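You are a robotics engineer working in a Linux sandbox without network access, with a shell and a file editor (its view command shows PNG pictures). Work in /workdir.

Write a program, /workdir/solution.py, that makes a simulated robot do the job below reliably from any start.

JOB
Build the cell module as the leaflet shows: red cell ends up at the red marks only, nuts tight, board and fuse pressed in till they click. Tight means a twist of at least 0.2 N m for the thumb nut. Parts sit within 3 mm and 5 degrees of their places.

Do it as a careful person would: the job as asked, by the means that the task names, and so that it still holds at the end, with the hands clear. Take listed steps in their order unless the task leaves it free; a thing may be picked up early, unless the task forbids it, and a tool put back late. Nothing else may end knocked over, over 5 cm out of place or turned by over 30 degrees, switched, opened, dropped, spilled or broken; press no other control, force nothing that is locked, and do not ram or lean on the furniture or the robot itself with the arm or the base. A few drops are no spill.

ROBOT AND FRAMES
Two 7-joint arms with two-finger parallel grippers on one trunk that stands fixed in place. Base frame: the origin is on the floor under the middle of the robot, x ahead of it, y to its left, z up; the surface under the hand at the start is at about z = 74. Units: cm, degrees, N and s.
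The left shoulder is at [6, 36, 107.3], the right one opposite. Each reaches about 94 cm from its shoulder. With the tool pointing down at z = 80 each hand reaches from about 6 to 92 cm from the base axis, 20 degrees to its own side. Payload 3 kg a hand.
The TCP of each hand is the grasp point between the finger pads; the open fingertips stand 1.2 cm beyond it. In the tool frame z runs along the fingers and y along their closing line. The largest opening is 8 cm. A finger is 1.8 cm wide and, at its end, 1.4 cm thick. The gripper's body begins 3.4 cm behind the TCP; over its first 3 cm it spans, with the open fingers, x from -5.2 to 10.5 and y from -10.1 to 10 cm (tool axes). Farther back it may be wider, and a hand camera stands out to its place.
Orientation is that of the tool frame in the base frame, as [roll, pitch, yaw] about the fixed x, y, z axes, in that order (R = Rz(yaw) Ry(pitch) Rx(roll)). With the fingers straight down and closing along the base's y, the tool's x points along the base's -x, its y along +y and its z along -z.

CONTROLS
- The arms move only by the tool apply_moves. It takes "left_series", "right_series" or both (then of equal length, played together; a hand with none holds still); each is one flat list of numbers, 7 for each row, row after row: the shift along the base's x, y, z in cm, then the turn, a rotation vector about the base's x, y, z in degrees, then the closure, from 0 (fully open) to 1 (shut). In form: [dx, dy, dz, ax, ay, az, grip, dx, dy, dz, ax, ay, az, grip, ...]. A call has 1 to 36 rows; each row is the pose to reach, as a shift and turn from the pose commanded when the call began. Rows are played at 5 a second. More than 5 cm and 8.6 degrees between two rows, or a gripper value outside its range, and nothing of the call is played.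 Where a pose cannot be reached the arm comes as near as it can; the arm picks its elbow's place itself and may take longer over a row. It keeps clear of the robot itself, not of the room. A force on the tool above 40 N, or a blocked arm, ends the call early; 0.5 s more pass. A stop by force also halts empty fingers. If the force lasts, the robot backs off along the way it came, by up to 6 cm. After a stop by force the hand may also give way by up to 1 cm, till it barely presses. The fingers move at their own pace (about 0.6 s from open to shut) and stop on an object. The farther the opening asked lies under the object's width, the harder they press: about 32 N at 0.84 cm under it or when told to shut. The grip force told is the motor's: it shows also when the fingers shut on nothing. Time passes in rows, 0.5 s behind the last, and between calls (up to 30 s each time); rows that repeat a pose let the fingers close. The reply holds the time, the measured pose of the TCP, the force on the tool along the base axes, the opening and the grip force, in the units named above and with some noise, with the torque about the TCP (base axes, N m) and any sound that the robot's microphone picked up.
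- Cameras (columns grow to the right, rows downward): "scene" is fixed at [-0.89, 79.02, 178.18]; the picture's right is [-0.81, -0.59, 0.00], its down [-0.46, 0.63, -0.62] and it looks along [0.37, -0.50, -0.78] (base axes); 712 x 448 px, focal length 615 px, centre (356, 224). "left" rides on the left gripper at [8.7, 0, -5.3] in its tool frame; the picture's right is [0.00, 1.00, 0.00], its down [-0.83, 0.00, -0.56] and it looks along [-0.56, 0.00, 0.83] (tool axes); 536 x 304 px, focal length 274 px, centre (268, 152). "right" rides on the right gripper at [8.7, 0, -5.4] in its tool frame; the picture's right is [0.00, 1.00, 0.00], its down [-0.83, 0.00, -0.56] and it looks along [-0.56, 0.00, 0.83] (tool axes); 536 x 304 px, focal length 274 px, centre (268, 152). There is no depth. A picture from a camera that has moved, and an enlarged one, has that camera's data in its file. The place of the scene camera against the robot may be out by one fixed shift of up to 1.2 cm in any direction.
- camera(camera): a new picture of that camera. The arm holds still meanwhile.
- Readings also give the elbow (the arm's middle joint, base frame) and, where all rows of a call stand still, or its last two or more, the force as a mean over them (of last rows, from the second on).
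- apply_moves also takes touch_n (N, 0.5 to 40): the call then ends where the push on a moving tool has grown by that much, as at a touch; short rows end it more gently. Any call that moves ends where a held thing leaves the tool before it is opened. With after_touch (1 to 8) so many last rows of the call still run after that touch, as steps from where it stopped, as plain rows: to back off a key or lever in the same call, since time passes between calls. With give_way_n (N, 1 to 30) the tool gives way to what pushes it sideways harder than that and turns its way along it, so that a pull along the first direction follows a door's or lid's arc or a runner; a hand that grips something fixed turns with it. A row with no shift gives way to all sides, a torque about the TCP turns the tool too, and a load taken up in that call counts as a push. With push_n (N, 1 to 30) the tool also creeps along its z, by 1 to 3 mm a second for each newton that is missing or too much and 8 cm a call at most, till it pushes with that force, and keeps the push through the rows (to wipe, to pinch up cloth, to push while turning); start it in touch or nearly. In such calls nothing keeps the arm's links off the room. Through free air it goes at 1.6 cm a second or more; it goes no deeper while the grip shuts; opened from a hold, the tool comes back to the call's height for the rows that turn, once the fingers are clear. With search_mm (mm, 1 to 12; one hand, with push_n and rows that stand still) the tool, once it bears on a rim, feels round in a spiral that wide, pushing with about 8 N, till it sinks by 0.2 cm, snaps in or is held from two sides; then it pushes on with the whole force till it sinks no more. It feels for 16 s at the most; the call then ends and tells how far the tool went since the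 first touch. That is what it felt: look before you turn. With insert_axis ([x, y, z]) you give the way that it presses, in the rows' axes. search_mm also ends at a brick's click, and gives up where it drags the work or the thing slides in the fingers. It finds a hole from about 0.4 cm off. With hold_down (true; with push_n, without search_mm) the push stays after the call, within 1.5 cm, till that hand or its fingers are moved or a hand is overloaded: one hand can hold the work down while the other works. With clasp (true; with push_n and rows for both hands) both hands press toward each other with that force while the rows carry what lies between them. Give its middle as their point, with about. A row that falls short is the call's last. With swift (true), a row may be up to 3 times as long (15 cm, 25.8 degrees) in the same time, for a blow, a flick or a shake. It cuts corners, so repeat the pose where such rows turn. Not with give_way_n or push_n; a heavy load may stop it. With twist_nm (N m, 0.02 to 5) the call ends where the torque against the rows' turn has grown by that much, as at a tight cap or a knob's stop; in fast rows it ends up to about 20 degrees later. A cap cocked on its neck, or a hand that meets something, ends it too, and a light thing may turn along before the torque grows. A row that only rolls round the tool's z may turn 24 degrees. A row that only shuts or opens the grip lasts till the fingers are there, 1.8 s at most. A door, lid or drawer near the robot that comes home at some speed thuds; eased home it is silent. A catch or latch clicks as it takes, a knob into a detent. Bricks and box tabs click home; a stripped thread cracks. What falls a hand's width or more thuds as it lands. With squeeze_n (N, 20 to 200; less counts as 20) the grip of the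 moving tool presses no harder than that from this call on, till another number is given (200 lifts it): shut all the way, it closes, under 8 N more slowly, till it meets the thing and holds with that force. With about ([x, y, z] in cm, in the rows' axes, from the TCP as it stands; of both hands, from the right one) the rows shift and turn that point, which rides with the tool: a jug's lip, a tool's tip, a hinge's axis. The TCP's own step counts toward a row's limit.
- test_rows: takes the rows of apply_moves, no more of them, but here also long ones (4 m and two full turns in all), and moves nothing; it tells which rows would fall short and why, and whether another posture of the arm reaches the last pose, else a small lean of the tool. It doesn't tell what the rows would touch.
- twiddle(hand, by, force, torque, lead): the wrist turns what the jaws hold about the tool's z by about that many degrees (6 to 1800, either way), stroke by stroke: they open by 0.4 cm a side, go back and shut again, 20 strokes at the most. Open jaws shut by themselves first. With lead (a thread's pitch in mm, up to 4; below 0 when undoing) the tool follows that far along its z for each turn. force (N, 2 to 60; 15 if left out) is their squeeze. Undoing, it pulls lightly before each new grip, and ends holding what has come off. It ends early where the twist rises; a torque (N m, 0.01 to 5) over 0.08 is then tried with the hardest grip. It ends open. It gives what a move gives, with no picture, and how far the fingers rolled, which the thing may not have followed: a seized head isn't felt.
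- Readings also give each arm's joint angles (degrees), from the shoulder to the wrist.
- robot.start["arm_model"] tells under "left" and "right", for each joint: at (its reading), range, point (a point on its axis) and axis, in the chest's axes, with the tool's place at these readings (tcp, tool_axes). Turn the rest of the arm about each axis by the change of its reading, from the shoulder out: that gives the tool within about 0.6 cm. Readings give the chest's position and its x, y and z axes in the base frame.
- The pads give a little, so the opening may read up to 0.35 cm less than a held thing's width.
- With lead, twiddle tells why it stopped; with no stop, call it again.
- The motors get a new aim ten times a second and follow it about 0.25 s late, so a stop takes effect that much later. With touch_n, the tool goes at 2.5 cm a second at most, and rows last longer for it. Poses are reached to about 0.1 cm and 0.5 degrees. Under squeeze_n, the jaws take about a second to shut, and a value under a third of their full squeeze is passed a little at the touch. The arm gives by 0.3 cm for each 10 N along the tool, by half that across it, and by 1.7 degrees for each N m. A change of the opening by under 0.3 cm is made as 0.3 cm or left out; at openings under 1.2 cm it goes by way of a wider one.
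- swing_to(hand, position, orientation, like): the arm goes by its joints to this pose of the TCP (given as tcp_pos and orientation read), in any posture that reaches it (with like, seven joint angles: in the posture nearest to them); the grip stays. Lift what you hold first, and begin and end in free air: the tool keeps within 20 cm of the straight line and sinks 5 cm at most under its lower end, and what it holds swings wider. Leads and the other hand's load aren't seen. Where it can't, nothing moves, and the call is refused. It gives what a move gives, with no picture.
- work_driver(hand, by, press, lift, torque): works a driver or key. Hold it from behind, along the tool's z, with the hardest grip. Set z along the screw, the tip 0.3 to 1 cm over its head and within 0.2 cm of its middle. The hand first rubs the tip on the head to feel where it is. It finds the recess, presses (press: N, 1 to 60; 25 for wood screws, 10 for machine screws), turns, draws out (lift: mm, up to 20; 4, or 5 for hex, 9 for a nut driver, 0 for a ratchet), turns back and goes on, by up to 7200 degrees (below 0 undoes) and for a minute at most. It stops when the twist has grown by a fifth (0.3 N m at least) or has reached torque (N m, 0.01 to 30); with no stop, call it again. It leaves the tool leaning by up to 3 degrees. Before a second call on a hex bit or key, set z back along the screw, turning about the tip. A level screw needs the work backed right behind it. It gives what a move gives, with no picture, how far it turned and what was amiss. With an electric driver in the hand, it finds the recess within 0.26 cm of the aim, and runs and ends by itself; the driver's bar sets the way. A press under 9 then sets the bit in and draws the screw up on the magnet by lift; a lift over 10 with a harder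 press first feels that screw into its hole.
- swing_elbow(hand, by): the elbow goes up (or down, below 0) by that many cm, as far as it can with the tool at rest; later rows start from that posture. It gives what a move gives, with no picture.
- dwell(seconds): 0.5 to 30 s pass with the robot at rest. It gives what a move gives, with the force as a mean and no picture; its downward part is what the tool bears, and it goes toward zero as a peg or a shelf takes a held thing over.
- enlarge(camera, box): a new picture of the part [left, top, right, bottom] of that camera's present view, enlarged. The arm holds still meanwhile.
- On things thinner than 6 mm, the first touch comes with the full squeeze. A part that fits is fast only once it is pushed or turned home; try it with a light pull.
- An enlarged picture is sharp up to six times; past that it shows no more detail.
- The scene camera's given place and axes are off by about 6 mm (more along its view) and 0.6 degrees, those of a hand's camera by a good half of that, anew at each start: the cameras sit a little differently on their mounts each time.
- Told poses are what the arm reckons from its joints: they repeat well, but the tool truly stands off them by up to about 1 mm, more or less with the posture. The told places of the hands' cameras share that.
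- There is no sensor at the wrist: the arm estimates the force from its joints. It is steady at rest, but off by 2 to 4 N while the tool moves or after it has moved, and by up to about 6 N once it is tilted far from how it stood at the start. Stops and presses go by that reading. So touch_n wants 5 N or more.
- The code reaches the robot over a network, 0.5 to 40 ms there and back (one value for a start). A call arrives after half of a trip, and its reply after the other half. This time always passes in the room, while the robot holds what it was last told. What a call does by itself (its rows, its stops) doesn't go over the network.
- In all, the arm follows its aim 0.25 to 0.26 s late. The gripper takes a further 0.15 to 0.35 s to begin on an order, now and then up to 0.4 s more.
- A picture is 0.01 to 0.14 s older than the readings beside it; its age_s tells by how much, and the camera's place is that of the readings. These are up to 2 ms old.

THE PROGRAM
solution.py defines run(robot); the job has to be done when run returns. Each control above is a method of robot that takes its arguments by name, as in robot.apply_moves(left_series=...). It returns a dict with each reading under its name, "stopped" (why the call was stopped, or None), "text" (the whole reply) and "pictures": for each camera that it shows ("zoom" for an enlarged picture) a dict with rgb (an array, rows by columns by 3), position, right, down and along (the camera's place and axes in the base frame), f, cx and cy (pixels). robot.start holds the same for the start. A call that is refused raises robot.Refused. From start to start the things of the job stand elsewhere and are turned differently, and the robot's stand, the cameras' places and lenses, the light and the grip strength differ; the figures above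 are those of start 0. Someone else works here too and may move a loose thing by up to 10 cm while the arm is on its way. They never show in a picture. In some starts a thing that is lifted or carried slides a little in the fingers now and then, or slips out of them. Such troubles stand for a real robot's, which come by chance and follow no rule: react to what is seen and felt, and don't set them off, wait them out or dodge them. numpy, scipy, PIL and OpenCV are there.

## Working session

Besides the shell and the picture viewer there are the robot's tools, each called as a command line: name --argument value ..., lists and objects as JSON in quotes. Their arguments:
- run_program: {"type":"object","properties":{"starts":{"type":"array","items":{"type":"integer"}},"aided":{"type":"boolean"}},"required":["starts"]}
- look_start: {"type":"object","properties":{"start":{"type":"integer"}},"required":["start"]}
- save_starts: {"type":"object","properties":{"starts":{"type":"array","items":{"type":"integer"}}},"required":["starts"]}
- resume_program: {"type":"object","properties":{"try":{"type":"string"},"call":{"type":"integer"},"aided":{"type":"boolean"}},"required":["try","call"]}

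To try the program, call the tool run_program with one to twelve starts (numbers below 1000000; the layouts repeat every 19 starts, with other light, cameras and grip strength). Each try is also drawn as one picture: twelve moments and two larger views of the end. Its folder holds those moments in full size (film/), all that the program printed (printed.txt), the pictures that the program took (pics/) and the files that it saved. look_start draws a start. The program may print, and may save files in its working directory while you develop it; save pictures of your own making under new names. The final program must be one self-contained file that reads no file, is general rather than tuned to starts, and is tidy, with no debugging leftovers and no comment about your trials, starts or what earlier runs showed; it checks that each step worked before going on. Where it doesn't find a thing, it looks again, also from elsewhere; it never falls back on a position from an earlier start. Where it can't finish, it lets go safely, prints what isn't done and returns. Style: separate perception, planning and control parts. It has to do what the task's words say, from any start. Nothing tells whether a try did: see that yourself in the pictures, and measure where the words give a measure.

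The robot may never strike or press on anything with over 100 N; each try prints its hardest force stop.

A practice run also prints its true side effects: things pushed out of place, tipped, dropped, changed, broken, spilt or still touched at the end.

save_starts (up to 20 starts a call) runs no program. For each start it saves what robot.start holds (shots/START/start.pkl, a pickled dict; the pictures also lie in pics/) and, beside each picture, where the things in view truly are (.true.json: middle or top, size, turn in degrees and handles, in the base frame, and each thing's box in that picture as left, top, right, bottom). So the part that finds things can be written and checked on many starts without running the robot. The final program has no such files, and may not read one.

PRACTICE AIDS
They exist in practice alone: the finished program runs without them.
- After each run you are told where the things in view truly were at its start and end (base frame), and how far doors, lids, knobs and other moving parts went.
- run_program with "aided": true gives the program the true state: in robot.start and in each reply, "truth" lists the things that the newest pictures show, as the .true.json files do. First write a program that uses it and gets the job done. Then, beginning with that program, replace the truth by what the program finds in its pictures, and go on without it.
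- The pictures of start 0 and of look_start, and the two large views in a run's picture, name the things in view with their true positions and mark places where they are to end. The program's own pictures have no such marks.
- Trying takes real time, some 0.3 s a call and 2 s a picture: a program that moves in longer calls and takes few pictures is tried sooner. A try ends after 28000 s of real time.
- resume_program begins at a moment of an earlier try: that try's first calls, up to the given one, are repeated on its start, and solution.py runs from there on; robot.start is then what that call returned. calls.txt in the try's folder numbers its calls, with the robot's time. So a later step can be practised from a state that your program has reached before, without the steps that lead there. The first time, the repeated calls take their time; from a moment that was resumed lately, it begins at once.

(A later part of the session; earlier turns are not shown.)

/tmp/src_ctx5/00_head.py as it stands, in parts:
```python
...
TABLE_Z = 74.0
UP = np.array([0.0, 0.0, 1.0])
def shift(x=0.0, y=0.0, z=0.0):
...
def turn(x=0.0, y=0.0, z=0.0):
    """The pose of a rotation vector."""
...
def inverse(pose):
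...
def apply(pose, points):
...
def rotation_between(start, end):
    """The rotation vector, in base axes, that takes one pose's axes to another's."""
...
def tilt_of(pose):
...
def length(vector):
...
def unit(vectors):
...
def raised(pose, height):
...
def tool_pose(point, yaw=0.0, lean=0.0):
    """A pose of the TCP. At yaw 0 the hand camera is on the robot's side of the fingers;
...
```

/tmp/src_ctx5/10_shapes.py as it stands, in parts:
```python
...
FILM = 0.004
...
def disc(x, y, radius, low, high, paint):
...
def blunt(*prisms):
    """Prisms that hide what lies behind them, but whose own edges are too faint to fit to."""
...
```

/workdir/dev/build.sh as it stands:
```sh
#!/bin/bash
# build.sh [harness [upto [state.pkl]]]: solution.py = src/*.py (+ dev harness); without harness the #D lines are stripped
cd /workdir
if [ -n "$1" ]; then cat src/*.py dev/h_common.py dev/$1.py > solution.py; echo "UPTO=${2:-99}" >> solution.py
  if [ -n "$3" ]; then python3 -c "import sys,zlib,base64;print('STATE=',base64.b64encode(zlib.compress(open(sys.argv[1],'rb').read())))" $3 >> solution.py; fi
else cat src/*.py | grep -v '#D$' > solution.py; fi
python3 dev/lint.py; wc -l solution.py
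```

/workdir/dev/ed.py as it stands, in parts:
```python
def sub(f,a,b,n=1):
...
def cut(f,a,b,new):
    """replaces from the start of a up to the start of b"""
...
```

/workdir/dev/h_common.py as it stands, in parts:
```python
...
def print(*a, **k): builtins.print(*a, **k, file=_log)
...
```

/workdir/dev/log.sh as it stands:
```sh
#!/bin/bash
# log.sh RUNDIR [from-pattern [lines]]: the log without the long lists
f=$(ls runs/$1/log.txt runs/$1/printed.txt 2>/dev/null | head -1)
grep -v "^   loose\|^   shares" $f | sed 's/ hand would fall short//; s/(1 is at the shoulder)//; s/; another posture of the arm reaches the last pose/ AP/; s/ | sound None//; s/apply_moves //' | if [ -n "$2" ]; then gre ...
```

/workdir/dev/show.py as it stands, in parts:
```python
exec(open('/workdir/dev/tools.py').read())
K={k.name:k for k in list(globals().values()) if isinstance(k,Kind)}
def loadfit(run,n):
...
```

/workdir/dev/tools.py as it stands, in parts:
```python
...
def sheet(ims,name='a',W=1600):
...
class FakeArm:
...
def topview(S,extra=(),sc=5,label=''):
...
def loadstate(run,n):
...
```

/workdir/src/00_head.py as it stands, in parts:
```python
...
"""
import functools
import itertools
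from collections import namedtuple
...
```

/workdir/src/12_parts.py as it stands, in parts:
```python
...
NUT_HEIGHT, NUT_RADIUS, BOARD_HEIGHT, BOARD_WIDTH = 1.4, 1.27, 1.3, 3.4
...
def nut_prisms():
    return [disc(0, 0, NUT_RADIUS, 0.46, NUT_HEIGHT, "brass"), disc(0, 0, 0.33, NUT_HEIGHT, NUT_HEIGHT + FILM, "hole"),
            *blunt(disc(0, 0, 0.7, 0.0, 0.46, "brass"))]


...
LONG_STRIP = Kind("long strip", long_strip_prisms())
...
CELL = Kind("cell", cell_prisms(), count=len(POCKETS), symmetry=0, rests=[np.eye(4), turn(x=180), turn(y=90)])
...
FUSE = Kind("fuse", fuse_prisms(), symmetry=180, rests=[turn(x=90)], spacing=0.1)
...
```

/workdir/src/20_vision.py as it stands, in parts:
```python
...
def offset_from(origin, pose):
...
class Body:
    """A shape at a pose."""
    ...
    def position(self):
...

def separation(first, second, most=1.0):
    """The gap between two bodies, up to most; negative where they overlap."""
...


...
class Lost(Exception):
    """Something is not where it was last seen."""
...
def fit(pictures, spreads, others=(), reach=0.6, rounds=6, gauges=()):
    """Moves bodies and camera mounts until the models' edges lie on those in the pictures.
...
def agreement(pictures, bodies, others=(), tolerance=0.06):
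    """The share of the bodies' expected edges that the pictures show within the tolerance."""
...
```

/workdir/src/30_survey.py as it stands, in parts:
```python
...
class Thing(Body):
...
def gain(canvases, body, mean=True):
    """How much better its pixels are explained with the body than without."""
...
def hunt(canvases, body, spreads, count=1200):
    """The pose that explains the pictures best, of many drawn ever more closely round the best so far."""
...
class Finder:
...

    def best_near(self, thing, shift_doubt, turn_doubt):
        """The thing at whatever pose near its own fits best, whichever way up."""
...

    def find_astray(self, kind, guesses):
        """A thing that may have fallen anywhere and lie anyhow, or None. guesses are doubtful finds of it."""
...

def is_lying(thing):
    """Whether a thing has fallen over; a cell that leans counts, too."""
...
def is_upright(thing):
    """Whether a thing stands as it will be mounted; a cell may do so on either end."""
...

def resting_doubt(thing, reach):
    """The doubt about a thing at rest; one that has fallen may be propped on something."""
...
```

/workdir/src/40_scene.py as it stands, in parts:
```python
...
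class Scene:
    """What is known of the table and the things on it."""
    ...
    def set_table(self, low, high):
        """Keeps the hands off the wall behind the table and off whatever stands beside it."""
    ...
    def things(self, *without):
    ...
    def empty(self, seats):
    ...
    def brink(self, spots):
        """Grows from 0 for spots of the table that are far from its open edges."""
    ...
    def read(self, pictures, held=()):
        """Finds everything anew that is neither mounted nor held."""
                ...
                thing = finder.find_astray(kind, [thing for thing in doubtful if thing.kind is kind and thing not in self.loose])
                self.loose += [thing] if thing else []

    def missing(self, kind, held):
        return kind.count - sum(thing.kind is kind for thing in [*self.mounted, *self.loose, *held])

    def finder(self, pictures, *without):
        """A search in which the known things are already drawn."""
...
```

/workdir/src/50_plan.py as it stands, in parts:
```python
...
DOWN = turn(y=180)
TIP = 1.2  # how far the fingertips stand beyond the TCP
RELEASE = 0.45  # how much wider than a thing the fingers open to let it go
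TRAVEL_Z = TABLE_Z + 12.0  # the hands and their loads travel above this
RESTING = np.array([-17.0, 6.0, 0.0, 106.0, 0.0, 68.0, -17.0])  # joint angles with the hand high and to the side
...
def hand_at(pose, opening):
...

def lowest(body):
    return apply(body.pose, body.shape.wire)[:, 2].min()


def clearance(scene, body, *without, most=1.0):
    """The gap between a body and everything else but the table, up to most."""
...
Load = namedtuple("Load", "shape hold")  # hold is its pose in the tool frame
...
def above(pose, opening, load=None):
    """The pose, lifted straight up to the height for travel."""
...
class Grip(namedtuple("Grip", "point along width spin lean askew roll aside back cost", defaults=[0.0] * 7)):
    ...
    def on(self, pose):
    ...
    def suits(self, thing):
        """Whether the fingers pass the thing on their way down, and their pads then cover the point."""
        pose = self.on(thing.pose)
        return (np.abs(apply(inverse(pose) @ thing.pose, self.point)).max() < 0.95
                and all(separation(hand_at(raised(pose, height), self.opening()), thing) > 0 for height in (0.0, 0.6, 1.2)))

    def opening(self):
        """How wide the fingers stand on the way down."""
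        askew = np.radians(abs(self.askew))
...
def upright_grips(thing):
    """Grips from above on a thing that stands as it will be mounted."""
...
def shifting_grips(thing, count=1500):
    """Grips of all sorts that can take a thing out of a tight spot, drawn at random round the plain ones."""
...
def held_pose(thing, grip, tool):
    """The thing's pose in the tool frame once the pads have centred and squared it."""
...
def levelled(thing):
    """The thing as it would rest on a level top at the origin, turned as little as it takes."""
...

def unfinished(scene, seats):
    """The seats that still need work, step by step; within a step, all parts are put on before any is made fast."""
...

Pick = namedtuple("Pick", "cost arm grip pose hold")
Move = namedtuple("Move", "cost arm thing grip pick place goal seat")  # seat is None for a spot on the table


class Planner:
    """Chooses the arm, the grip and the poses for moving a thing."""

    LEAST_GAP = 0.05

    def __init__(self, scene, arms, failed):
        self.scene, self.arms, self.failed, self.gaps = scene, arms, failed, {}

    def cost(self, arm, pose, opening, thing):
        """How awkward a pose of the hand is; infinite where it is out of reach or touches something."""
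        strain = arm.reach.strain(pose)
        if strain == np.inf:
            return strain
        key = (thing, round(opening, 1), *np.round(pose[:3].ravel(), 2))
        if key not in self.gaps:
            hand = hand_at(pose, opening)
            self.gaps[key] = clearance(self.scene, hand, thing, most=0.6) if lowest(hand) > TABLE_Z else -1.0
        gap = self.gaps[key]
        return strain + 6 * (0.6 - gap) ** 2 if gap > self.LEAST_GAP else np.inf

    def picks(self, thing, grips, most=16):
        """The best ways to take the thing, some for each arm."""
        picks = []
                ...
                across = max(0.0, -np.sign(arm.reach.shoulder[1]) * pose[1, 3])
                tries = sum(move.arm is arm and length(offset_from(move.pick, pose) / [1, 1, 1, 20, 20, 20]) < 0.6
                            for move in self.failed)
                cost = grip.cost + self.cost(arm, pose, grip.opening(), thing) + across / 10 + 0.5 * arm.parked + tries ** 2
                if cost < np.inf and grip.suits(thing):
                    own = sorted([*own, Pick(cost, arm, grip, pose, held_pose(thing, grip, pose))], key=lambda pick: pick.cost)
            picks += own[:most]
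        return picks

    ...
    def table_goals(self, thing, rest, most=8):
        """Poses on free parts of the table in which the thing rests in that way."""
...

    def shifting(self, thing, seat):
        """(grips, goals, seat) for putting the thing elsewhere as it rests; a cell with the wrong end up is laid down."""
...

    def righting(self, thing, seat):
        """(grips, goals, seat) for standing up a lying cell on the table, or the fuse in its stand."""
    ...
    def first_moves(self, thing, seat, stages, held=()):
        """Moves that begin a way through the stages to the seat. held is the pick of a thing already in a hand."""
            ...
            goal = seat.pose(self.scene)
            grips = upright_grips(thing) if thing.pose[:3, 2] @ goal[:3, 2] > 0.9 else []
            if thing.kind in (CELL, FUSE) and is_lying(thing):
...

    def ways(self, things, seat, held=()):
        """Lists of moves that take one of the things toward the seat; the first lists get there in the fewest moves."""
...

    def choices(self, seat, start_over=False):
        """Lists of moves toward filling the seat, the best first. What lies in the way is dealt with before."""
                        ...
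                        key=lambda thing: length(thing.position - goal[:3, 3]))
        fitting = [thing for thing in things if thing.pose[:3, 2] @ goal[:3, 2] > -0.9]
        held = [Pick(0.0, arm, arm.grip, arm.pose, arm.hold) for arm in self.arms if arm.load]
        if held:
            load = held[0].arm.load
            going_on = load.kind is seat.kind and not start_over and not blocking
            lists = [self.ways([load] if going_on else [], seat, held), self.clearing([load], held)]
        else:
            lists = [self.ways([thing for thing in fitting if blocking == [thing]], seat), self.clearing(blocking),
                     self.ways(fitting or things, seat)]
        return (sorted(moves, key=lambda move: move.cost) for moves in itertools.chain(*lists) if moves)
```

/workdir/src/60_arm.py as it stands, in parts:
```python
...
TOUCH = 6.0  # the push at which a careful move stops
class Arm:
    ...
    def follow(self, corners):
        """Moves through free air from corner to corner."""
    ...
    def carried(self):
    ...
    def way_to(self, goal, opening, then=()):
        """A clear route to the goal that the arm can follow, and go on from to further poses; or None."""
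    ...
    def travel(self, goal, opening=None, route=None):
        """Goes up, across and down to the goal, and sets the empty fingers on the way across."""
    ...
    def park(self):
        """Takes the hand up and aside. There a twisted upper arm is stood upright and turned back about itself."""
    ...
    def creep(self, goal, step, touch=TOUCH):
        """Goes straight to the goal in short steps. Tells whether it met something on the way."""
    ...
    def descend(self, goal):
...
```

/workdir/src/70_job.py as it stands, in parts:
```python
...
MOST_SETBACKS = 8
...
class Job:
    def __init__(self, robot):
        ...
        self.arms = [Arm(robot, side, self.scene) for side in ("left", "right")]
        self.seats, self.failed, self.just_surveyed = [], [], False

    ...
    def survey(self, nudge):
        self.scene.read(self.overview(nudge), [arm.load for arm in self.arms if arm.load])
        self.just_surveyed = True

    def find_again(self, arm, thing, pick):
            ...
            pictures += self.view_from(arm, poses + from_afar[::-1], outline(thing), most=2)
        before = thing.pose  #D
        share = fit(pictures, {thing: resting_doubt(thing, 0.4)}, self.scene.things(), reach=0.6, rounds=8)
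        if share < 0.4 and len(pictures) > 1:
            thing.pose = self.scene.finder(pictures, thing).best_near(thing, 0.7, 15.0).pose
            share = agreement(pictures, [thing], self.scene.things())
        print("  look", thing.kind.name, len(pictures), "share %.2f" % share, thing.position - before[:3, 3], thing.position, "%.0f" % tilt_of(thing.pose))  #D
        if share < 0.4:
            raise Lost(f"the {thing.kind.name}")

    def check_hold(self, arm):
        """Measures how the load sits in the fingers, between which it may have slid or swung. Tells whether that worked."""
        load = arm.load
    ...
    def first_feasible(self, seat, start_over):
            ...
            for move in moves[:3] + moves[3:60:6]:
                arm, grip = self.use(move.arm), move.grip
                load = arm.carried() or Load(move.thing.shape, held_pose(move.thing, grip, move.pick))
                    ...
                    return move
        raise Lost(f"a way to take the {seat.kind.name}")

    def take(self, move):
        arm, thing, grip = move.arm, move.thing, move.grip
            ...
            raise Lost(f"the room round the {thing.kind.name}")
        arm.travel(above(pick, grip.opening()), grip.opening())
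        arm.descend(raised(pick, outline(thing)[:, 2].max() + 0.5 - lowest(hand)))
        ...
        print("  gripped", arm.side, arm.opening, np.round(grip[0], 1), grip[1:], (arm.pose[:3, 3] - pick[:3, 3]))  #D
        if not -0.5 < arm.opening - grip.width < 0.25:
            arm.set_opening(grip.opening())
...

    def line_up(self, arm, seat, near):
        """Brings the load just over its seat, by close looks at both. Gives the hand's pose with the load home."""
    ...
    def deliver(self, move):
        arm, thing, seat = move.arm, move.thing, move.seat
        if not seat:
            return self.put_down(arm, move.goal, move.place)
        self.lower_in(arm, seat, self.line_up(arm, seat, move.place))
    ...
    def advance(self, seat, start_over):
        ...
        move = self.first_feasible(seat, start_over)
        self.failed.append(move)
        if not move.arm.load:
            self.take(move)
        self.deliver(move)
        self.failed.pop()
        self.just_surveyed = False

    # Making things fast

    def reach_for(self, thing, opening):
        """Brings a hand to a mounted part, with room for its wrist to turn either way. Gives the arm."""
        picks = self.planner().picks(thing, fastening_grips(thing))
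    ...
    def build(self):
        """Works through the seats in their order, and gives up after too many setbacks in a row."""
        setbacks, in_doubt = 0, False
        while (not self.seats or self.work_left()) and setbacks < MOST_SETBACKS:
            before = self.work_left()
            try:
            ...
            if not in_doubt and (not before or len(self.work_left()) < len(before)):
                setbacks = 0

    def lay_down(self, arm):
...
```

```bash
cd /workdir; cat > /tmp/e5.py <<'EOF'
import sys;sys.path.insert(0,'/workdir/dev')
from ed import *
cut('30','    def best_near(','    def find_astray','''    def best_flip(self, thing, bias=1.0):
        """The thing, or a like one turned over or round if that fits better by more than the bias."""
        middle = shift(*(thing.shape.low + thing.shape.high) / 2)
        flips = [turn(y=180)] if not thing.kind.symmetry else [turn(x=180), turn(y=180), turn(z=180)]
        rivals = [Thing(thing.kind, thing.pose @ middle @ flip @ inverse(middle)) for flip in flips]
        for rival in rivals:
            fit(self.pictures, {rival: [0.3, 0.3, 0.3, 5.0, 5.0, 5.0]}, self.drawn, reach=0.4, rounds=6)
        self.ratios = [gain(self.canvases, rival, mean=False) / gain(self.canvases, thing, mean=False) for rival in rivals]  #D
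        return max([thing, *rivals], key=lambda one: gain(self.canvases, one, mean=False) * (bias if one is thing else 1.0))

    def best_near(self, thing, shift_doubt, turn_doubt):
        """A like thing at whatever pose near its own fits best, whichever way up."""
        found = Thing(thing.kind, hunt(self.canvases, thing, np.diag(np.square([shift_doubt] * 3 + [turn_doubt] * 3))))
        fit(self.pictures, {found: [0.3, 0.3, 0.3, 5.0, 5.0, 5.0]}, self.drawn, reach=0.4, rounds=6)
        return self.best_flip(found)

''')
EOF
python3 /tmp/e5.py
cat > /tmp/s3.py <<'EOF'
exec(open('/workdir/dev/show.py').read().split("if __name__")[0])
import re,collections
R=collections.defaultdict(list)
for f in sorted(glob.glob('/workdir/runs/04[78]*/log.txt'))[int(sys.argv[1])::2]:
    run=f.split('/')[-2];k=0
    for l in open(f):
        m=re.search(r'\[(\d+)\]  look ([a-z ]+) (\d) share',l)
        if not m: continue
        k+=1
        if m[2]=='cell' and k%4 and m[3]=='1': continue
        pics,free,oth,d=loadfit(run,int(m[1]))
        S=Scene();S.set_table(np.array([20,-70.]),np.array([95,60.]));S.loose=oth;S.leaflet=None
        F=S.finder(pics);F.best_flip(free[0]);r=F.ratios
        if free[0].kind.symmetry==180: r=r[:2]
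        R[m[2]].append((round(float(max(r)),2),run[2]+run[9:],m[1]))
for k,v in R.items(): print(k,len(v),sorted(v,reverse=True)[:7])
EOF
(python3 /tmp/s3.py 0 > /tmp/o0 & python3 /tmp/s3.py 1 > /tmp/o1; wait); cat /tmp/o0 /tmp/o1
```

```text
cell 38 [(0.64, '719', '66'), (0.63, '721', '60'), (0.62, '837', '57'), (0.6, '821', '69'), (0.6, '719', '68'), (0.59, '821', '67'), (0.59, '721', '59')]
short strip 7 [(0.75, '719', '75'), (0.7, '732', '72'), (0.69, '724', '71'), (0.68, '837', '76'), (0.68, '833', '71'), (0.67, '839', '73'), (0.67, '821', '76')]
long strip 19 [(1.35, '821', '83'), (1.33, '821', '182'), (1.33, '821', '164'), (1.33, '821', '146'), (1.33, '821', '128'), (1.32, '821', '200'), (1.31, '821', '92')]
clamp bar 7 [(0.8, '724', '84'), (0.79, '724', '81'), (0.78, '839', '83'), (0.75, '837', '84'), (0.75, '833', '81'), (0.74, '719', '83'), (0.73, '732', '80')]
nut 14 [(0.99, '724', '88'), (0.98, '839', '87'), (0.98, '837', '92'), (0.97, '837', '88'), (0.97, '833', '90'), (0.97, '724', '92'), (0.97, '719', '91')]
board 11 [(0.65, '732', '99'), (0.63, '839', '98'), (0.63, '839', '107'), (0.63, '837', '99'), (0.62, '833', '97'), (0.62, '724', '99'), (0.61, '724', '100')]
fuse 10 [(0.79, '732', '105'), (0.36, '724', '103'), (0.32, '837', '104'), (0.29, '719', '101'), (0.28, '833', '109'), (0.24, '724', '105'), (0.22, '732', '102')]
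cell 62 [(0.65, '838', '70'), (0.65, '835', '63'), (0.65, '831', '74'), (0.64, '736', '65'), (0.64, '731', '5'), (0.64, '722', '53'), (0.63, '838', '63')]
short strip 12 [(0.75, '722', '87'), (0.72, '722', '89'), (0.71, '725', '70'), (0.7, '720', '80'), (0.69, '733', '71'), (0.68, '838', '79'), (0.68, '831', '81')]
long strip 14 [(0.81, '733', '75'), (0.77, '838', '83'), (0.77, '733', '77'), (0.77, '725', '74'), (0.77, '722', '95'), (0.76, '840', '80'), (0.75, '835', '79')]
clamp bar 10 [(0.83, '731', '84'), (0.82, '831', '89'), (0.79, '722', '99'), (0.78, '720', '90'), (0.77, '840', '86'), (0.77, '835', '83'), (0.75, '733', '81')]
nut 22 [(0.99, '725', '82'), (0.99, '720', '94'), (0.98, '840', '94'), (0.98, '831', '93'), (0.98, '731', '88'), (0.98, '725', '86'), (0.98, '722', '107')]
board 16 [(0.69, '722', '114'), (0.65, '835', '98'), (0.65, '731', '100'), (0.64, '831', '104'), (0.64, '720', '105'), (0.63, '720', '108'), (0.62, '840', '101')]
fuse 19 [(0.67, '725', '105'), (0.34, '840', '113'), (0.31, '831', '111'), (0.3, '838', '106'), (0.29, '831', '109'), (0.27, '840', '115'), (0.27, '835', '101')]
```

```bash
cd /workdir; cat > /tmp/e6.py <<'EOF'
import sys;sys.path.insert(0,'/workdir/dev')
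from ed import *
sub('00','import functools\n','import copy\nimport functools\n')
sub('12','''    return [disc(0, 0, NUT_RADIUS, 0.46, NUT_HEIGHT, "brass"), disc(0, 0, 0.33, NUT_HEIGHT, NUT_HEIGHT + FILM, "hole"),
            *blunt(disc(0, 0, 0.7, 0.0, 0.46, "brass"))]''','''    return [disc(0, 0, NUT_RADIUS, 0.46, NUT_HEIGHT, "brass"), disc(0, 0, 0.33, -FILM, NUT_HEIGHT + FILM, "hole"),
            *blunt(disc(0, 0, 0.7, 0.0, 0.46, "brass"))]''')
sub('50','''def lowest(body):
    return apply(body.pose, body.shape.wire)[:, 2].min()


''','')
sub('20','''def separation(''','''def lowest(body):
    return apply(body.pose, body.shape.wire)[:, 2].min()


def separation(''')
sub('30','''def resting_doubt(''','''def keep_on_table(thing):
    """Lifts a thing that was measured too deep."""
    thing.pose = raised(thing.pose, max(0.0, TABLE_Z - 0.05 - lowest(thing)))


def resting_doubt(''')
sub('40','''                self.loose += [thing] if thing else []
''','''                self.loose += [thing] if thing else []
        for thing in self.loose:
            keep_on_table(thing)
''')
cut('50','Pick = namedtuple(','class Planner','''Pick = namedtuple("Pick", "cost arm grip pose hold")


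class Move(namedtuple("Move", "cost arm thing grip pick place goal seat")):
    """Carries a thing to its goal: a pose in the seat or, without one, on the table; or the other hand's Pick."""

    def opening(self):
        return self.grip.opening()

    def stations(self):
        load = self.arm.carried() or Load(self.thing.shape, held_pose(self.thing, self.grip, self.pick))
        taking = [above(self.pick, self.opening()), self.pick, above(self.pick, self.grip.width, load)]
        return ([] if self.arm.load else taking) + [above(self.place, self.grip.width, load), self.place]


class Shove(namedtuple("Shove", "cost arm thing fingers pick place")):
    """Pushes a thing along with a fingertip, while the fingers stand that far apart."""

    def opening(self):
        return self.fingers

    def stations(self):
        return [above(self.pick, self.fingers), self.pick, self.place]


''')
sub('50','''    def picks(self, thing, grips, most=16):
        """The best ways to take the thing, some for each arm."""''','''    def tries(self, arm, pose):
        """How often a move from about that pose has failed."""
        return sum(move.arm is arm and length(offset_from(move.pick, pose) / [1, 1, 1, 20, 20, 20]) < 0.6 for move in self.failed)

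    def picks(self, thing, grips, most=16, wanted=lambda pick: True):
        """The best ways to take the thing, some for each arm."""''')
cut('50','''                tries = sum(move.arm''','''            picks += own[:most]''','''                cost = grip.cost + self.cost(arm, pose, grip.opening(), thing) + across / 10 + 0.5 * arm.parked
                if cost < np.inf and grip.suits(thing):
                    pick = Pick(cost + self.tries(arm, pose) ** 2, arm, grip, pose, held_pose(thing, grip, pose))
                    own = sorted([*own, pick], key=lambda one: one.cost) if wanted(pick) else own
''')
cut('50','''    def shifting(self''','''    def righting(''','''    def shifting(self, thing, _):
        """(grips, goals, seat) for putting the thing elsewhere as it rests."""
        return shifting_grips(thing), self.table_goals(thing, levelled(thing)), None

''')
sub('50','''            grips = upright_grips(thing) if thing.pose[:3, 2] @ goal[:3, 2] > 0.9 else []''','''            grips = upright_grips(thing) if is_upright(thing) and not is_reversed(thing, seat) else []''')
cut('50','''    def ways(self''','''    def choices(''','''    def handing(self, thing, seat, held=()):
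        """Moves that hold out a thing to the other hand, which takes it so that it is the right way up."""
        standing = Thing(thing.kind, raised(seat.relative, 2 * TABLE_Z))
        holds = [(grip, held_pose(standing, grip, grip.on(standing.pose))) for grip in upright_grips(standing)]

        def takers(pick):
            giving = hand_at(np.eye(4), pick.grip.width + HANDING_ROOM)
            return [(grip, hold) for grip, hold in holds
                    if separation(giving, hand_at(pick.hold @ inverse(hold), grip.width + HANDING_ROOM)) > 0.3]

        moves, meeting = [], shift(self.scene.low[0] + 20.0, (self.scene.low[1] + self.scene.high[1]) / 2, TABLE_Z + 24.0)
        for pick in held or self.picks(thing, shifting_grips(thing), 3, takers):
            other, side = next(arm for arm in self.arms if arm is not pick.arm), np.sign(pick.arm.reach.shoulder[1])
            for (grip, hold), spin in itertools.product(takers(pick), range(-180, 180, 15)):
                tilt = tilt_of(pick.hold @ inverse(hold)) / 2
                place = meeting @ turn(x=-side * tilt) @ turn(z=spin) @ DOWN
                pose = place @ pick.hold @ inverse(hold)
                roll = max(abs(pick.arm.reach.roll(place)), abs(other.reach.roll(pose)))
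                if side * pose[1, 2] > 0.9 * np.sin(np.radians(tilt)) and roll < 145:
                    cost = pick.cost + grip.cost + roll / 100 + (90 - tilt) / 20
                    moves.append(Move(cost, pick.arm, thing, pick.grip, pick.pose, place, Pick(0.0, other, grip, pose, hold), None))
        return moves

    def ways(self, things, seat, held=()):
        """Lists of moves that take one of the things toward the seat; the first lists get there in the fewest moves."""
        upright = [thing for thing in things if is_upright(thing) and not is_reversed(thing, seat)]
        lying = [thing for thing in things if thing.kind in (CELL, FUSE) and is_lying(thing)]
        for group in (upright, lying):
            for stages in ((), (self.righting,), (self.shifting,), (self.shifting, self.righting)):
                for some in (group[:3], group[3:]):
                    yield [move for thing in some for move in self.first_moves(thing, seat, stages, held)]
            yield from self.freeing(group[:2]) if not held else ()
        for thing in things:
            if thing not in upright + lying:
                yield self.handing(thing, seat, held)
                yield from self.clearing([thing]) if not held else ()
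                yield from self.freeing([thing]) if not held else ()

    def clearing(self, things, held=()):
        """Moves that only put one of the things on a free part of the table."""
        yield [move for thing in things for move in self.first_moves(thing, None, (self.shifting,), held)]

    def obstacles(self, thing):
        """The fewest loose things without which the thing could be gripped."""
        bare = copy.copy(self.scene)
        bare.loose = [thing]
        hands = [hand_at(pick.pose, pick.grip.opening()) for pick in Planner(bare, self.arms, []).picks(thing, shifting_grips(thing))]
        return min(([other for other in self.scene.loose if other is not thing and separation(hand, other) < 0.3]
                    for hand in hands), key=len, default=[])

    def crowding(self, thing, way):
        """How hemmed in the thing would be after that shift; infinite where it would run into something."""
        others = self.scene.things(thing)
        now, halfway, after = (np.array([separation(Body(thing.shape, shift(*part * way) @ thing.pose), other, 12.0)
                                         for other in others]) for part in (0.0, 0.5, 1.0))
        if (np.minimum(halfway, after) < np.minimum(now, 0.1) - 0.2).any():
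            return np.inf
        return np.exp(-np.maximum(after, 0.0) / 4).sum() + self.scene.brink((thing.position + way)[:2]) / 8

    def shoves(self, thing, count=250):
        """Pushes that take a thing to where it has more room, with hand poses drawn at random."""
        random, found = np.random.default_rng(0), []
        ways = [size * turn(z=yaw)[:3, 0] for yaw in range(0, 360, 10) for size in (3.0, 6.0, 10.0)]
        gains = self.crowding(thing, np.zeros(3)) - np.array([self.crowding(thing, way) for way in ways])
        points = apply(thing.pose, thing.shape.wire)
        middle, height = (points.min(0) + points.max(0)) / 2, np.ptp(points[:, 2])
        for index in [index for index in np.argsort(-gains) if gains[index] > 0.02][:24]:
            way, behind = ways[index], ((middle - points) @ unit(ways[index])).max()
            for _ in range(count):
                fingers = random.choice([0.0, 5.0, 8.0])
                tip = middle - (behind + 1.5) * unit(way) + UP * random.uniform(0.2 - height / 2, min(height / 2 - 0.5, 0.3))
                pose = (tool_pose(tip, random.uniform(-180, 180), random.normal(0, 15)) @ turn(x=random.normal(0, 6))
                        @ shift(random.uniform(-0.7, 0.7), random.choice([-1, 1]) * (fingers + 1.4) / 2 * (fingers > 0), -TIP))
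                poses = [shift(*part * (way + 0.6 * unit(way))) @ pose for part in (0.0, 1.0, 0.33, 0.67)]
                for arm in self.arms:
                    costs = list(itertools.takewhile(np.isfinite, (self.cost(arm, one, fingers, thing) for one in poses)))
                    if len(costs) == len(poses) and separation(hand_at(pose, fingers), thing) > 0.2:
                        found.append(Shove(max(costs) - 10 * gains[index] + self.tries(arm, pose) ** 2, arm, thing, fingers, *poses[:2]))
            if len(found) > 20:
                break
        return found

    def freeing(self, things):
        """Lists of moves that make room round things which no hand can get at."""
        for thing in things:
            yield from self.clearing(self.obstacles(thing))
            yield self.shoves(thing)

''')
cut('50','''        fitting = [thing for thing in things if thing.pose''','''        return (sorted(moves''','''        held = [Pick(0.0, arm, arm.grip, arm.pose, arm.hold) for arm in self.arms if arm.load]
        if held:
            load = held[0].arm.load
            going_on = load.kind is seat.kind and not (start_over or blocking or load.astray and load.kind.symmetry == 360)
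            lists = [self.ways([load] if going_on else [], seat, held), self.clearing([load], held)]
        else:
            direct = [thing for thing in things if blocking == [thing] and not is_reversed(thing, seat)]
            lists = [(self.first_moves(thing, seat, ()) for thing in direct), self.clearing(blocking),
                     self.freeing(blocking), self.ways(things, seat)]
''')
sub('50','''def unfinished(''','''def is_reversed(thing, seat):
    """Whether a thing stands on the end that belongs on top."""
    return not is_lying(thing) and thing.pose[2, 2] * seat.relative[2, 2] < 0


def unfinished(''')
sub('50','''TRAVEL_Z = ''','''HANDING_ROOM = 1.6  # how much wider they open when it goes from hand to hand
TRAVEL_Z = ''')
# job
sub('70','''        self.seats, self.failed, self.just_surveyed = [], [], False''','''        self.seats, self.failed, self.just_seen, self.just_surveyed = [], [], [], False''')
sub('70','''        self.just_surveyed = True
''','''        self.just_seen, self.just_surveyed = [], True
''')
cut('70','''        before = thing.pose  #D
        share = fit(pictures, {thing: resting''','''    def check_hold''','''        before = thing.pose  #D
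        share = fit(pictures, {thing: resting_doubt(thing, 0.4)}, self.scene.things(), reach=0.6, rounds=8)
        finder = self.scene.finder(pictures, thing)
        thing.pose = (finder.best_near(thing, 0.7, 15.0) if share < 0.4 and len(pictures) > 1 else finder.best_flip(thing, 1.05)).pose
        keep_on_table(thing)
        print("  look", thing.kind.name, len(pictures), "share %.2f" % share, thing.position - before[:3, 3], thing.position, "%.0f" % tilt_of(thing.pose), np.array(finder.ratios))  #D
        if max(share, agreement(pictures, [thing], self.scene.things())) < 0.4:
            raise Lost(f"the {thing.kind.name}")
        self.just_seen.append(thing)

''')
cut('70','''                arm, grip = self.use(move.arm), move.grip''','''        raise Lost(f"a way to take the {seat''','''                first, *others = move.stations()
                if self.use(move.arm).way_to(first, move.opening(), then=others):
                    return move
''')
cut('70','''    def take(self, move):''','''        arm.travel(above(pick, grip.opening())''','''    def still_holds(self, move):
        """Looks closely at the thing of a move, and tells whether the move suits what is seen."""
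        thing, before = move.thing, move.thing.pose
        if move.arm.load or thing in self.just_seen:
            return True
        self.find_again(move.arm, thing, move.pick)
        return (isinstance(move, Move) and length(rotation_between(before, thing.pose)) < 20 and move.grip.suits(thing)
                and clearance(self.scene, hand_at(move.grip.on(thing.pose), move.opening()), thing) > 0)

    def shove(self, move):
        """Pushes a thing along gently."""
        arm = move.arm
        arm.travel(above(move.pick, move.fingers), move.fingers)
        arm.descend(raised(move.pick, 3.0))
        if not arm.creep(move.pick, 0.35):
            arm.creep(move.place, 0.35, TOUCH + 2)
            arm.follow([shift(*0.4 * unit(move.pick[:3, 3] - move.place[:3, 3])) @ arm.pose])
        print("  shoved", move.fingers, move.pick[:3, 3], move.place[:3, 3], arm.pose[:3, 3])  #D
        raise Lost(f"the {move.thing.kind.name}, which had to be pushed free")

    def take(self, move):
        arm, thing, grip = move.arm, move.thing, move.grip
        pick = grip.on(thing.pose)
        hand = hand_at(pick, grip.opening())
''')
sub('70','''    def line_up(self''','''    def hand_over(self, giver, place, pick):
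        """Holds the load out, and has the other hand take it from its other side."""
        taker, thing = pick.arm, giver.load
        giver.travel(place)
        self.check_hold(giver)
        pose = thing.pose @ inverse(pick.hold)
        taker.travel(pose @ shift(z=-10.0), pick.grip.width + HANDING_ROOM)
        if not taker.creep(pose, 0.4):
            taker.set_opening(0.0)
        print("  taken over", taker.opening, pick.grip.width, taker.reply["left_wrist_force"], taker.reply["right_wrist_force"])  #D
        leaving = giver if pick.grip.is_met_by(taker.opening) else taker
        if leaving is giver:
            giver.load, thing.astray = None, True
            taker.load, taker.grip, taker.hold = thing, pick.grip, pick.hold
        leaving.set_opening(leaving.opening + HANDING_ROOM)
        leaving.follow([leaving.pose @ shift(z=-10.0)])
        leaving.park()
        if leaving is taker:
            raise Lost(f"the {thing.kind.name} in the other hand")
        taker.travel(above(tool_pose(taker.pose[:3, 3], -taker.reach.roll(tool_pose(taker.pose[:3, 3]))), taker.opening, taker.carried()))

    def line_up(self''')
sub('70','''        if not -0.5 < arm.opening - grip.width < 0.25:''','''        if not grip.is_met_by(arm.opening):''')
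sub('50','''    def opening(self):
        """How wide the fingers''','''    def is_met_by(self, opening):
        """Whether shut fingers that read this opening have the thing between them."""
        return -0.5 < opening - self.width < 0.25

    def opening(self):
        """How wide the fingers''')
sub('70','''        if not seat:
            return self.put_down''','''        if isinstance(move.goal, Pick):
            return self.hand_over(arm, move.place, move.goal)
        if not seat:
            return self.put_down''')
cut('70','''        self.failed.append(move)''','''    # Making things fast''','''        self.failed.append(move)
        if self.still_holds(move):
            if isinstance(move, Shove):
                self.shove(move)
            if not move.arm.load:
                self.take(move)
            self.deliver(move)
            self.just_seen, self.just_surveyed = [], False
        self.failed.pop()

''')
sub('70','''        setbacks, in_doubt = 0, False
        while (not self.seats or self.work_left()) and setbacks < MOST_SETBACKS:
            before = self.work_left()''','''        setbacks, steps, in_doubt = 0, 0, False
        while (not self.seats or self.work_left()) and setbacks < MOST_SETBACKS and steps < 5 * MOST_SETBACKS:
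            before, steps = self.work_left(), steps + 1''')
sub('70','''                setbacks = 0
''','''                setbacks, steps = 0, 0
''')
sub('70','''gives up after too many setbacks in a row''','''gives up after too many setbacks or steps without progress''')
EOF
python3 /tmp/e6.py; dev/build.sh
cat > dev/t_stuck.py <<'EOF'
exec(open('/workdir/dev/tools.py').read())
ims=[]
CASES=[('036_start11',477),('047_start28',519),('047_start33',993),('047_start31',960),('048_start21',539)]
for run,n in CASES:
    S,st,seats=loadstate(run,n);arms=[FakeArm(s) for s in('left','right')]
    for t in S.loose:
        keep_on_table(t)
        if t.kind is LONG_STRIP and run[:3]=='048': t.pose=t.pose@shift(z=1.38)@turn(x=180)
    seat=S.empty(seats)[0];T=[t for t in S.loose if t.kind is seat.kind]
    print(run,seat.name,[(t.position.round(1),round(tilt_of(t.pose))) for t in T]);t0=time.time()
    P=Planner(S,arms,[]);ms=next(P.choices(seat),[]);ex=[]
    for m in ms[:2]:
        print('  ',len(ms),type(m).__name__,round(m.cost,1),m.arm.side,m.pick[:3,3],m.place[:3,3],m.opening(),round(tilt_of(m.place)),'%.1fs'%(time.time()-t0))
    for m in ms[:1]: ex+=[hand_at(m.pick,m.opening()),hand_at(m.place,m.opening())]+([hand_at(m.goal.pose,4)] if isinstance(getattr(m,'goal',0),Pick) else [])
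    ims.append(topview(S,ex,sc=7,label=run))
sheet(ims)
EOF
python3 dev/t_stuck.py
```

```text
2377 solution.py
036_start11 cell 1 of the short row [(array([65.8,  0.6, 75.1]), 89)]
   2 Shove -4.1 left [64.86   0.386 76.346] [65.485  3.931 76.346] 8.0 173 15.9s
   2 Shove -3.7 right [64.86   0.386 76.346] [65.485  3.931 76.346] 8.0 173 15.9s
047_start28 cell 2 of the short row [(array([46.2, 31.9, 77.5]), 0), (array([66.2, -4.8, 77.1]), 109)]
   75 Move 2.9 right [65.482 -4.987 77.18 ] [ 49.327 -18.794  75.545] 2.7800000000000002 161 2.7s
   75 Move 2.9 right [66.668 -4.791 78.07 ] [ 50.442 -18.05   76.131] 2.7800000000000002 157 2.7s
047_start33 fuse [(array([ 46.7, -12.6,  83.9]), 72)]
   43 Move 5.2 right [ 46.634 -12.041  85.257] [ 47.264 -26.031  75.617] 3.6362709457720834 147 4.8s
   43 Move 5.3 right [ 46.634 -12.041  85.257] [ 46.957 -26.448  75.617] 3.6362709457720834 147 4.8s
047_start31 fuse [(array([ 85.2, -47.6,  74.5]), 82)]
048_start21 orange strip [(array([ 44.5, -29.1,  75.3]), 180)]
   304 Move 2.4 right [ 44.532 -29.097  75.32 ] [50.  -8.5 98. ] 3.4799999999999995 90 1.7s
   304 Move 2.4 right [ 44.532 -29.097  75.32 ] [50.  -8.5 98. ] 3.4799999999999995 90 1.7s
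```

View /workdir/v/a.png

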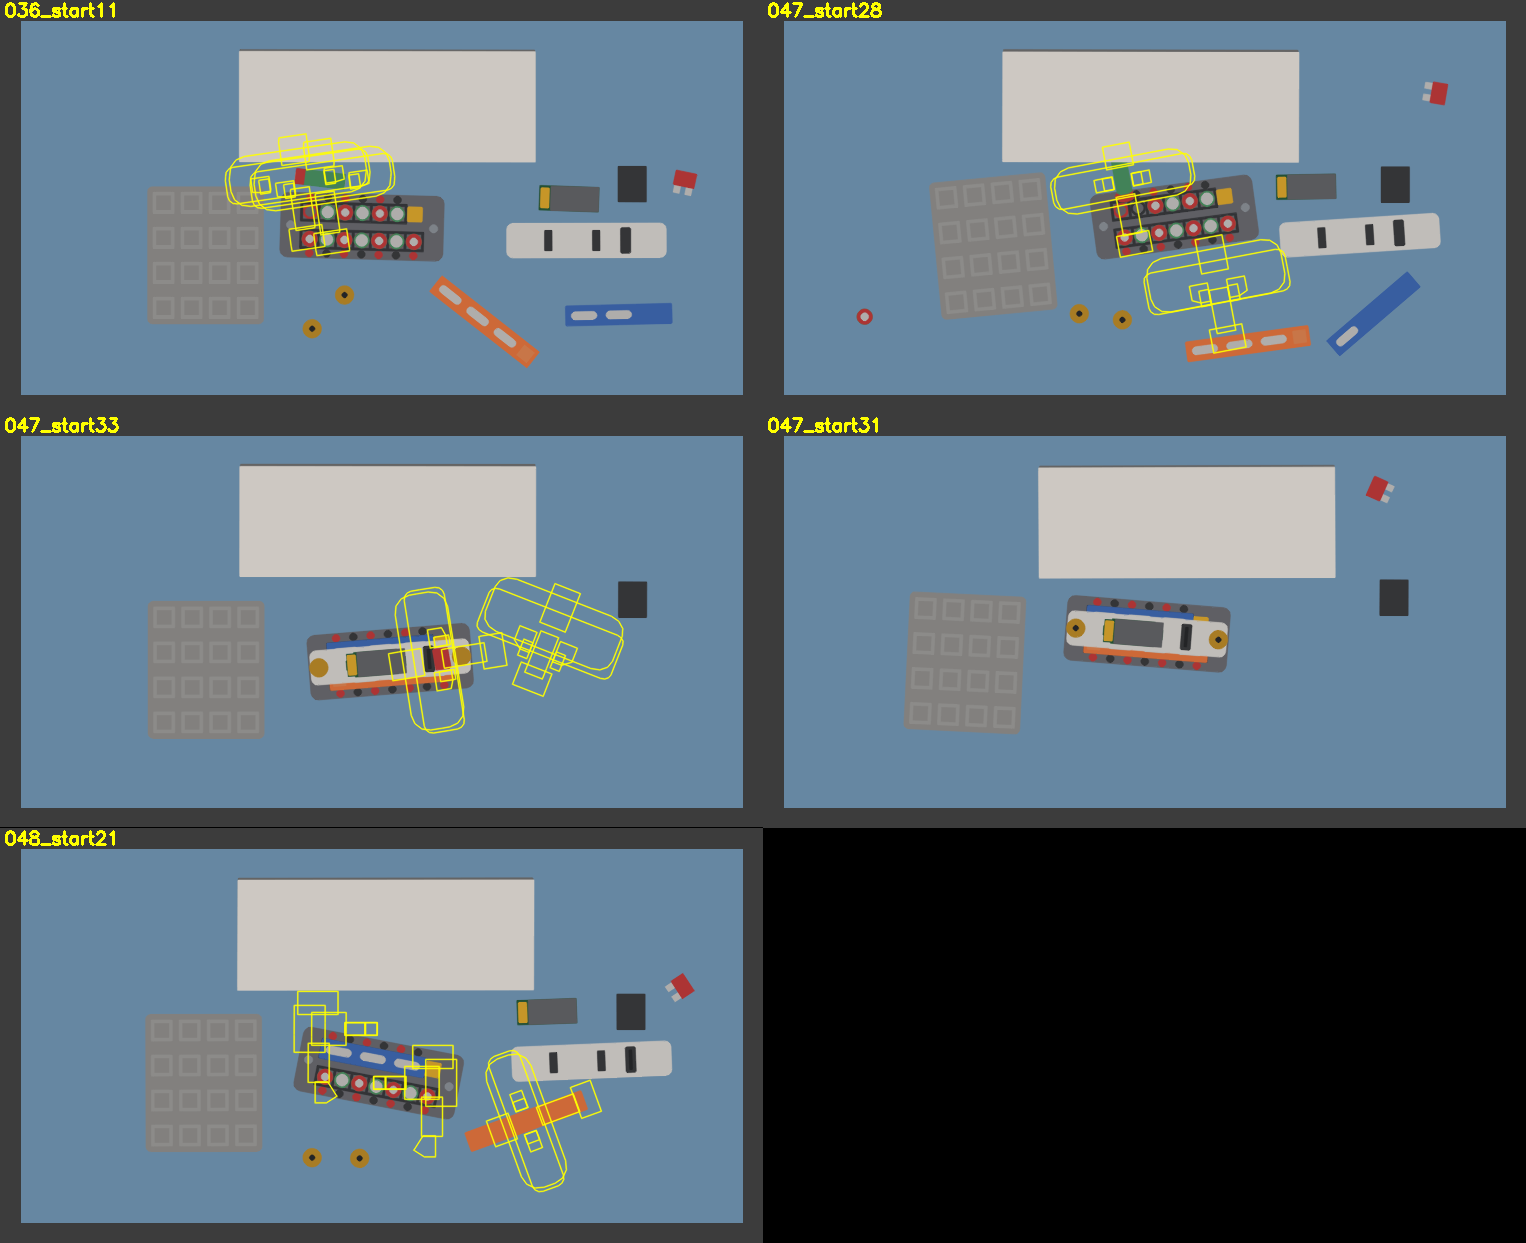

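```bash
cd /workdir; cat > /tmp/e7.py <<'EOF'
import sys;sys.path.insert(0,'/workdir/dev')
from ed import *
sub('50','''(np.abs(apply(inverse(pose) @ thing.pose, self.point)).max() < 0.95''','''(np.abs(apply(inverse(pose) @ thing.pose, self.point)).max() < 1.08''')
sub('50','''for grip in upright_grips(standing)]''','''for grip in upright_grips(standing) if grip.cost < 1.5]''')
sub('50','''def shoves(self, thing, count=250)''','''def shoves(self, thing, count=600)''')
EOF
python3 /tmp/e7.py; python3 dev/t_stuck.py; dev/build.sh h2 15 runs/048_start21/state0514.pkl
```

```text
036_start11 cell 1 of the short row [(array([65.8,  0.6, 75.1]), 89)]
   4 Shove -2.3 left [64.703  0.123 76.417] [64.703  3.723 76.417] 8.0 173 20.9s
   4 Shove -2.1 right [64.703  0.123 76.417] [64.703  3.723 76.417] 8.0 173 20.9s
047_start28 cell 2 of the short row [(array([46.2, 31.9, 77.5]), 0), (array([66.2, -4.8, 77.1]), 109)]
   75 Move 2.9 right [65.482 -4.987 77.18 ] [ 49.327 -18.794  75.545] 2.7800000000000002 161 2.7s
   75 Move 2.9 right [66.668 -4.791 78.07 ] [ 50.442 -18.05   76.131] 2.7800000000000002 157 2.7s
047_start33 fuse [(array([ 46.7, -12.6,  83.9]), 72)]
   43 Move 5.2 right [ 46.634 -12.041  85.257] [ 47.264 -26.031  75.617] 3.6362709457720834 147 4.8s
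   43 Move 5.3 right [ 46.634 -12.041  85.257] [ 46.957 -26.448  75.617] 3.6362709457720834 147 4.8s
047_start31 fuse [(array([ 85.2, -47.6,  74.5]), 82)]
   1 Shove 0.9 right [ 81.949 -45.554  75.449] [ 79.691 -51.756  75.449] 8.0 170 8.9s
048_start21 orange strip [(array([ 44.5, -29.1,  75.3]), 180)]
   204 Move 1.1 right [ 44.463 -28.908  75.32 ] [50.  -8.5 98. ] 3.4799999999999995 90 1.7s
   204 Move 1.2 right [ 44.463 -28.908  75.32 ] [50.  -8.5 98. ] 3.4799999999999995 90 1.7s
UNDEFINED PRE in run 2465
2486 solution.py
```

resume_program --try "048_start21" --call 514 --aided true

```text
start 21: the program ran to its end; ended at 918 s after 117 calls; force stops 0; side effects: none; picture: runs/050_start21/film.png
truly, at the start (base frame, cm): battery base middle [51.4, -8.0, 79.4], turned -101.0 degrees; battery cell middle [41.4, 29.4, 77.5], turned -93.0 degrees; battery cell middle [42.5, 15.0, 77.9], turned 137.0 degrees; battery cell middle [64.1, 13.7, 75.0], turned -93.0 degrees; battery cell middle [47.5, 19.0, 77.9], turned -129.0 degrees; battery cell middle [35.9, 18.7, 77.5], turned -23.0 degrees; battery cell middle [52.5, 11.0, 77.9], turned -35.0 degrees; battery cell middle [47.5, 11.0, 77.9], turned 12.0 degrees; battery cell middle [69.0, 15.6, 77.5], turned 140.0 degrees; battery cell middle [42.5, 11.0, 77.9], turned 106.0 degrees; battery cell middle [63.9, 19.2, 77.5], turned -60.0 degrees; battery cell middle [47.5, 15.0, 77.9], turned -160.0 degrees; battery cell middle [42.5, 19.0, 77.9], turned -113.0 degrees; battery cell middle [52.5, 23.0, 77.9], turned -66.0 degrees; long contact strip middle [38.8, -32.7, 74.7], turned 76.0 degrees; short contact strip middle [45.7, -37.0, 74.7], turned 91.0 degrees
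truly, at the end (base frame, cm): battery base middle [51.4, -8.0, 79.4], turned -101.0 degrees; battery cell middle [52.7, -10.8, 78.2], turned -134.0 degrees; battery cell middle [49.4, -7.7, 78.2], turned 126.0 degrees; battery cell middle [54.8, -1.1, 78.2], turned -89.0 degrees; battery cell middle [52.3, -13.2, 78.2], turned -155.0 degrees; battery cell middle [50.9, -0.4, 78.2], turned -44.0 degrees; battery cell middle [50.3, -2.8, 78.2], turned -46.0 degrees; battery cell middle [49.0, -10.1, 78.2], turned 1.0 degrees; battery cell middle [53.8, -5.9, 78.2], turned 107.0 degrees; battery cell middle [48.4, -12.6, 78.2], turned 95.0 degrees; battery cell middle [50.0, -5.3, 78.2], turned -85.0 degrees; battery cell middle [54.3, -3.5, 78.2], turned -171.0 degrees; battery cell middle [48.1, -14.9, 78.2], turned -139.0 degrees; battery cell middle [53.3, -8.5, 78.2], turned -92.0 degrees; long contact strip middle [49.4, -7.7, 81.8], turned -101.0 degrees; short contact strip middle [53.5, -7.2, 81.8], turned 79.0 degrees
END call 631 real 100 recoveries 1 ['clamp bar']
```

```bash
cd /workdir; W=200 dev/log.sh 050_start21
```

```text
== recover 1 call 514
== 14  orange strip call 539 real 27
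  strange 0.0  [1]  look long strip 1 share 0.59 [-0.16  0.15  1.58] [ 44.37 -28.96  75.55] 178 [1.35 1.35 0.94]
== 14  orange strip call 543 real 34
  gripped right 2.68 [0.1 0.  0.7] (1, 2.78, np.int64(90), np.float64(0.0), np.float64(-0.0), np.float64(-0.0), np.float64(-0.061592697691582064), np.float64(0.0), np.float64(0.46970877373319364)) [-0
  [2]  hold 0.51 [0.02 0.04 0.21] [ 0.03 -1.22  0.16]
  [3]  [4]  [5]  [6]  [7]  [8]  [9]  hold 0.93 [-0.   -0.    0.57] [-0.   -0.68 -0.06]
  taken over 2.64 2.78 [0.1, 4.0, -1.5] [0.5, -2.2, 5.1]
== 14  orange strip call 564 real 55
  [10]  hold 0.36 [ 0.01 -0.01  0.19] [ 0.01 -0.47 -0.14]
  [11]  [12]  [13]  [14]  [15]  [16]  [17]  hold 0.59 [-0.06  0.01  0.57] [-0.03  0.45  0.13]
  strange 0.0  put down False -0.0771279026262306
== 14  orange strip call 574 real 63
  strange 0.0  [18]  look long strip 1 share 0.65 [0.09 0.03 0.09] [ 41.09 -26.97  74.09] 2 [1.06 1.06 1.34]
== 14  orange strip call 581 real 67
  gripped right 2.66 [0.  0.  1.9] (0, 2.78, 0, 0, 0.0, 0.0, 0.0, 0.0, 0.0) [ 0.   -0.03 -0.06]
  [19]  hold 0.92 [-0.14  0.    0.16] [ 0.   -1.69  0.16]
  strange 0.0  put down False 0.05942204080132285
== 14  orange strip call 597 real 80
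  strange 0.0  [20]  look long strip 1 share 0.93 [ 0.06  0.04 -0.02] [ 41.06 -26.96  73.98] 0 [0.73 0.73 0.75]
  gripped right 2.66 [7.7 0.  1.9] (0, 2.78, 180, 0.0, 0.0, 0.0, 0.0, 0.0, 1.925) [-0.02 -0.04 -0.04]
  [21]  place base 2 0.77 [-0.   -0.05  0.07  0.   -0.01 -0.07]
  [22]  hold 0.72 [-0.03  0.    0.13] [-0.02  0.6  -0.02]
  seat False -0.11 [0.1, 0.1, 1.5] [-0.01  0.04]
  [23]  inspect 2 0.75 [ 0.03  0.02 -0.04  0.52  0.03 -0.16]
```

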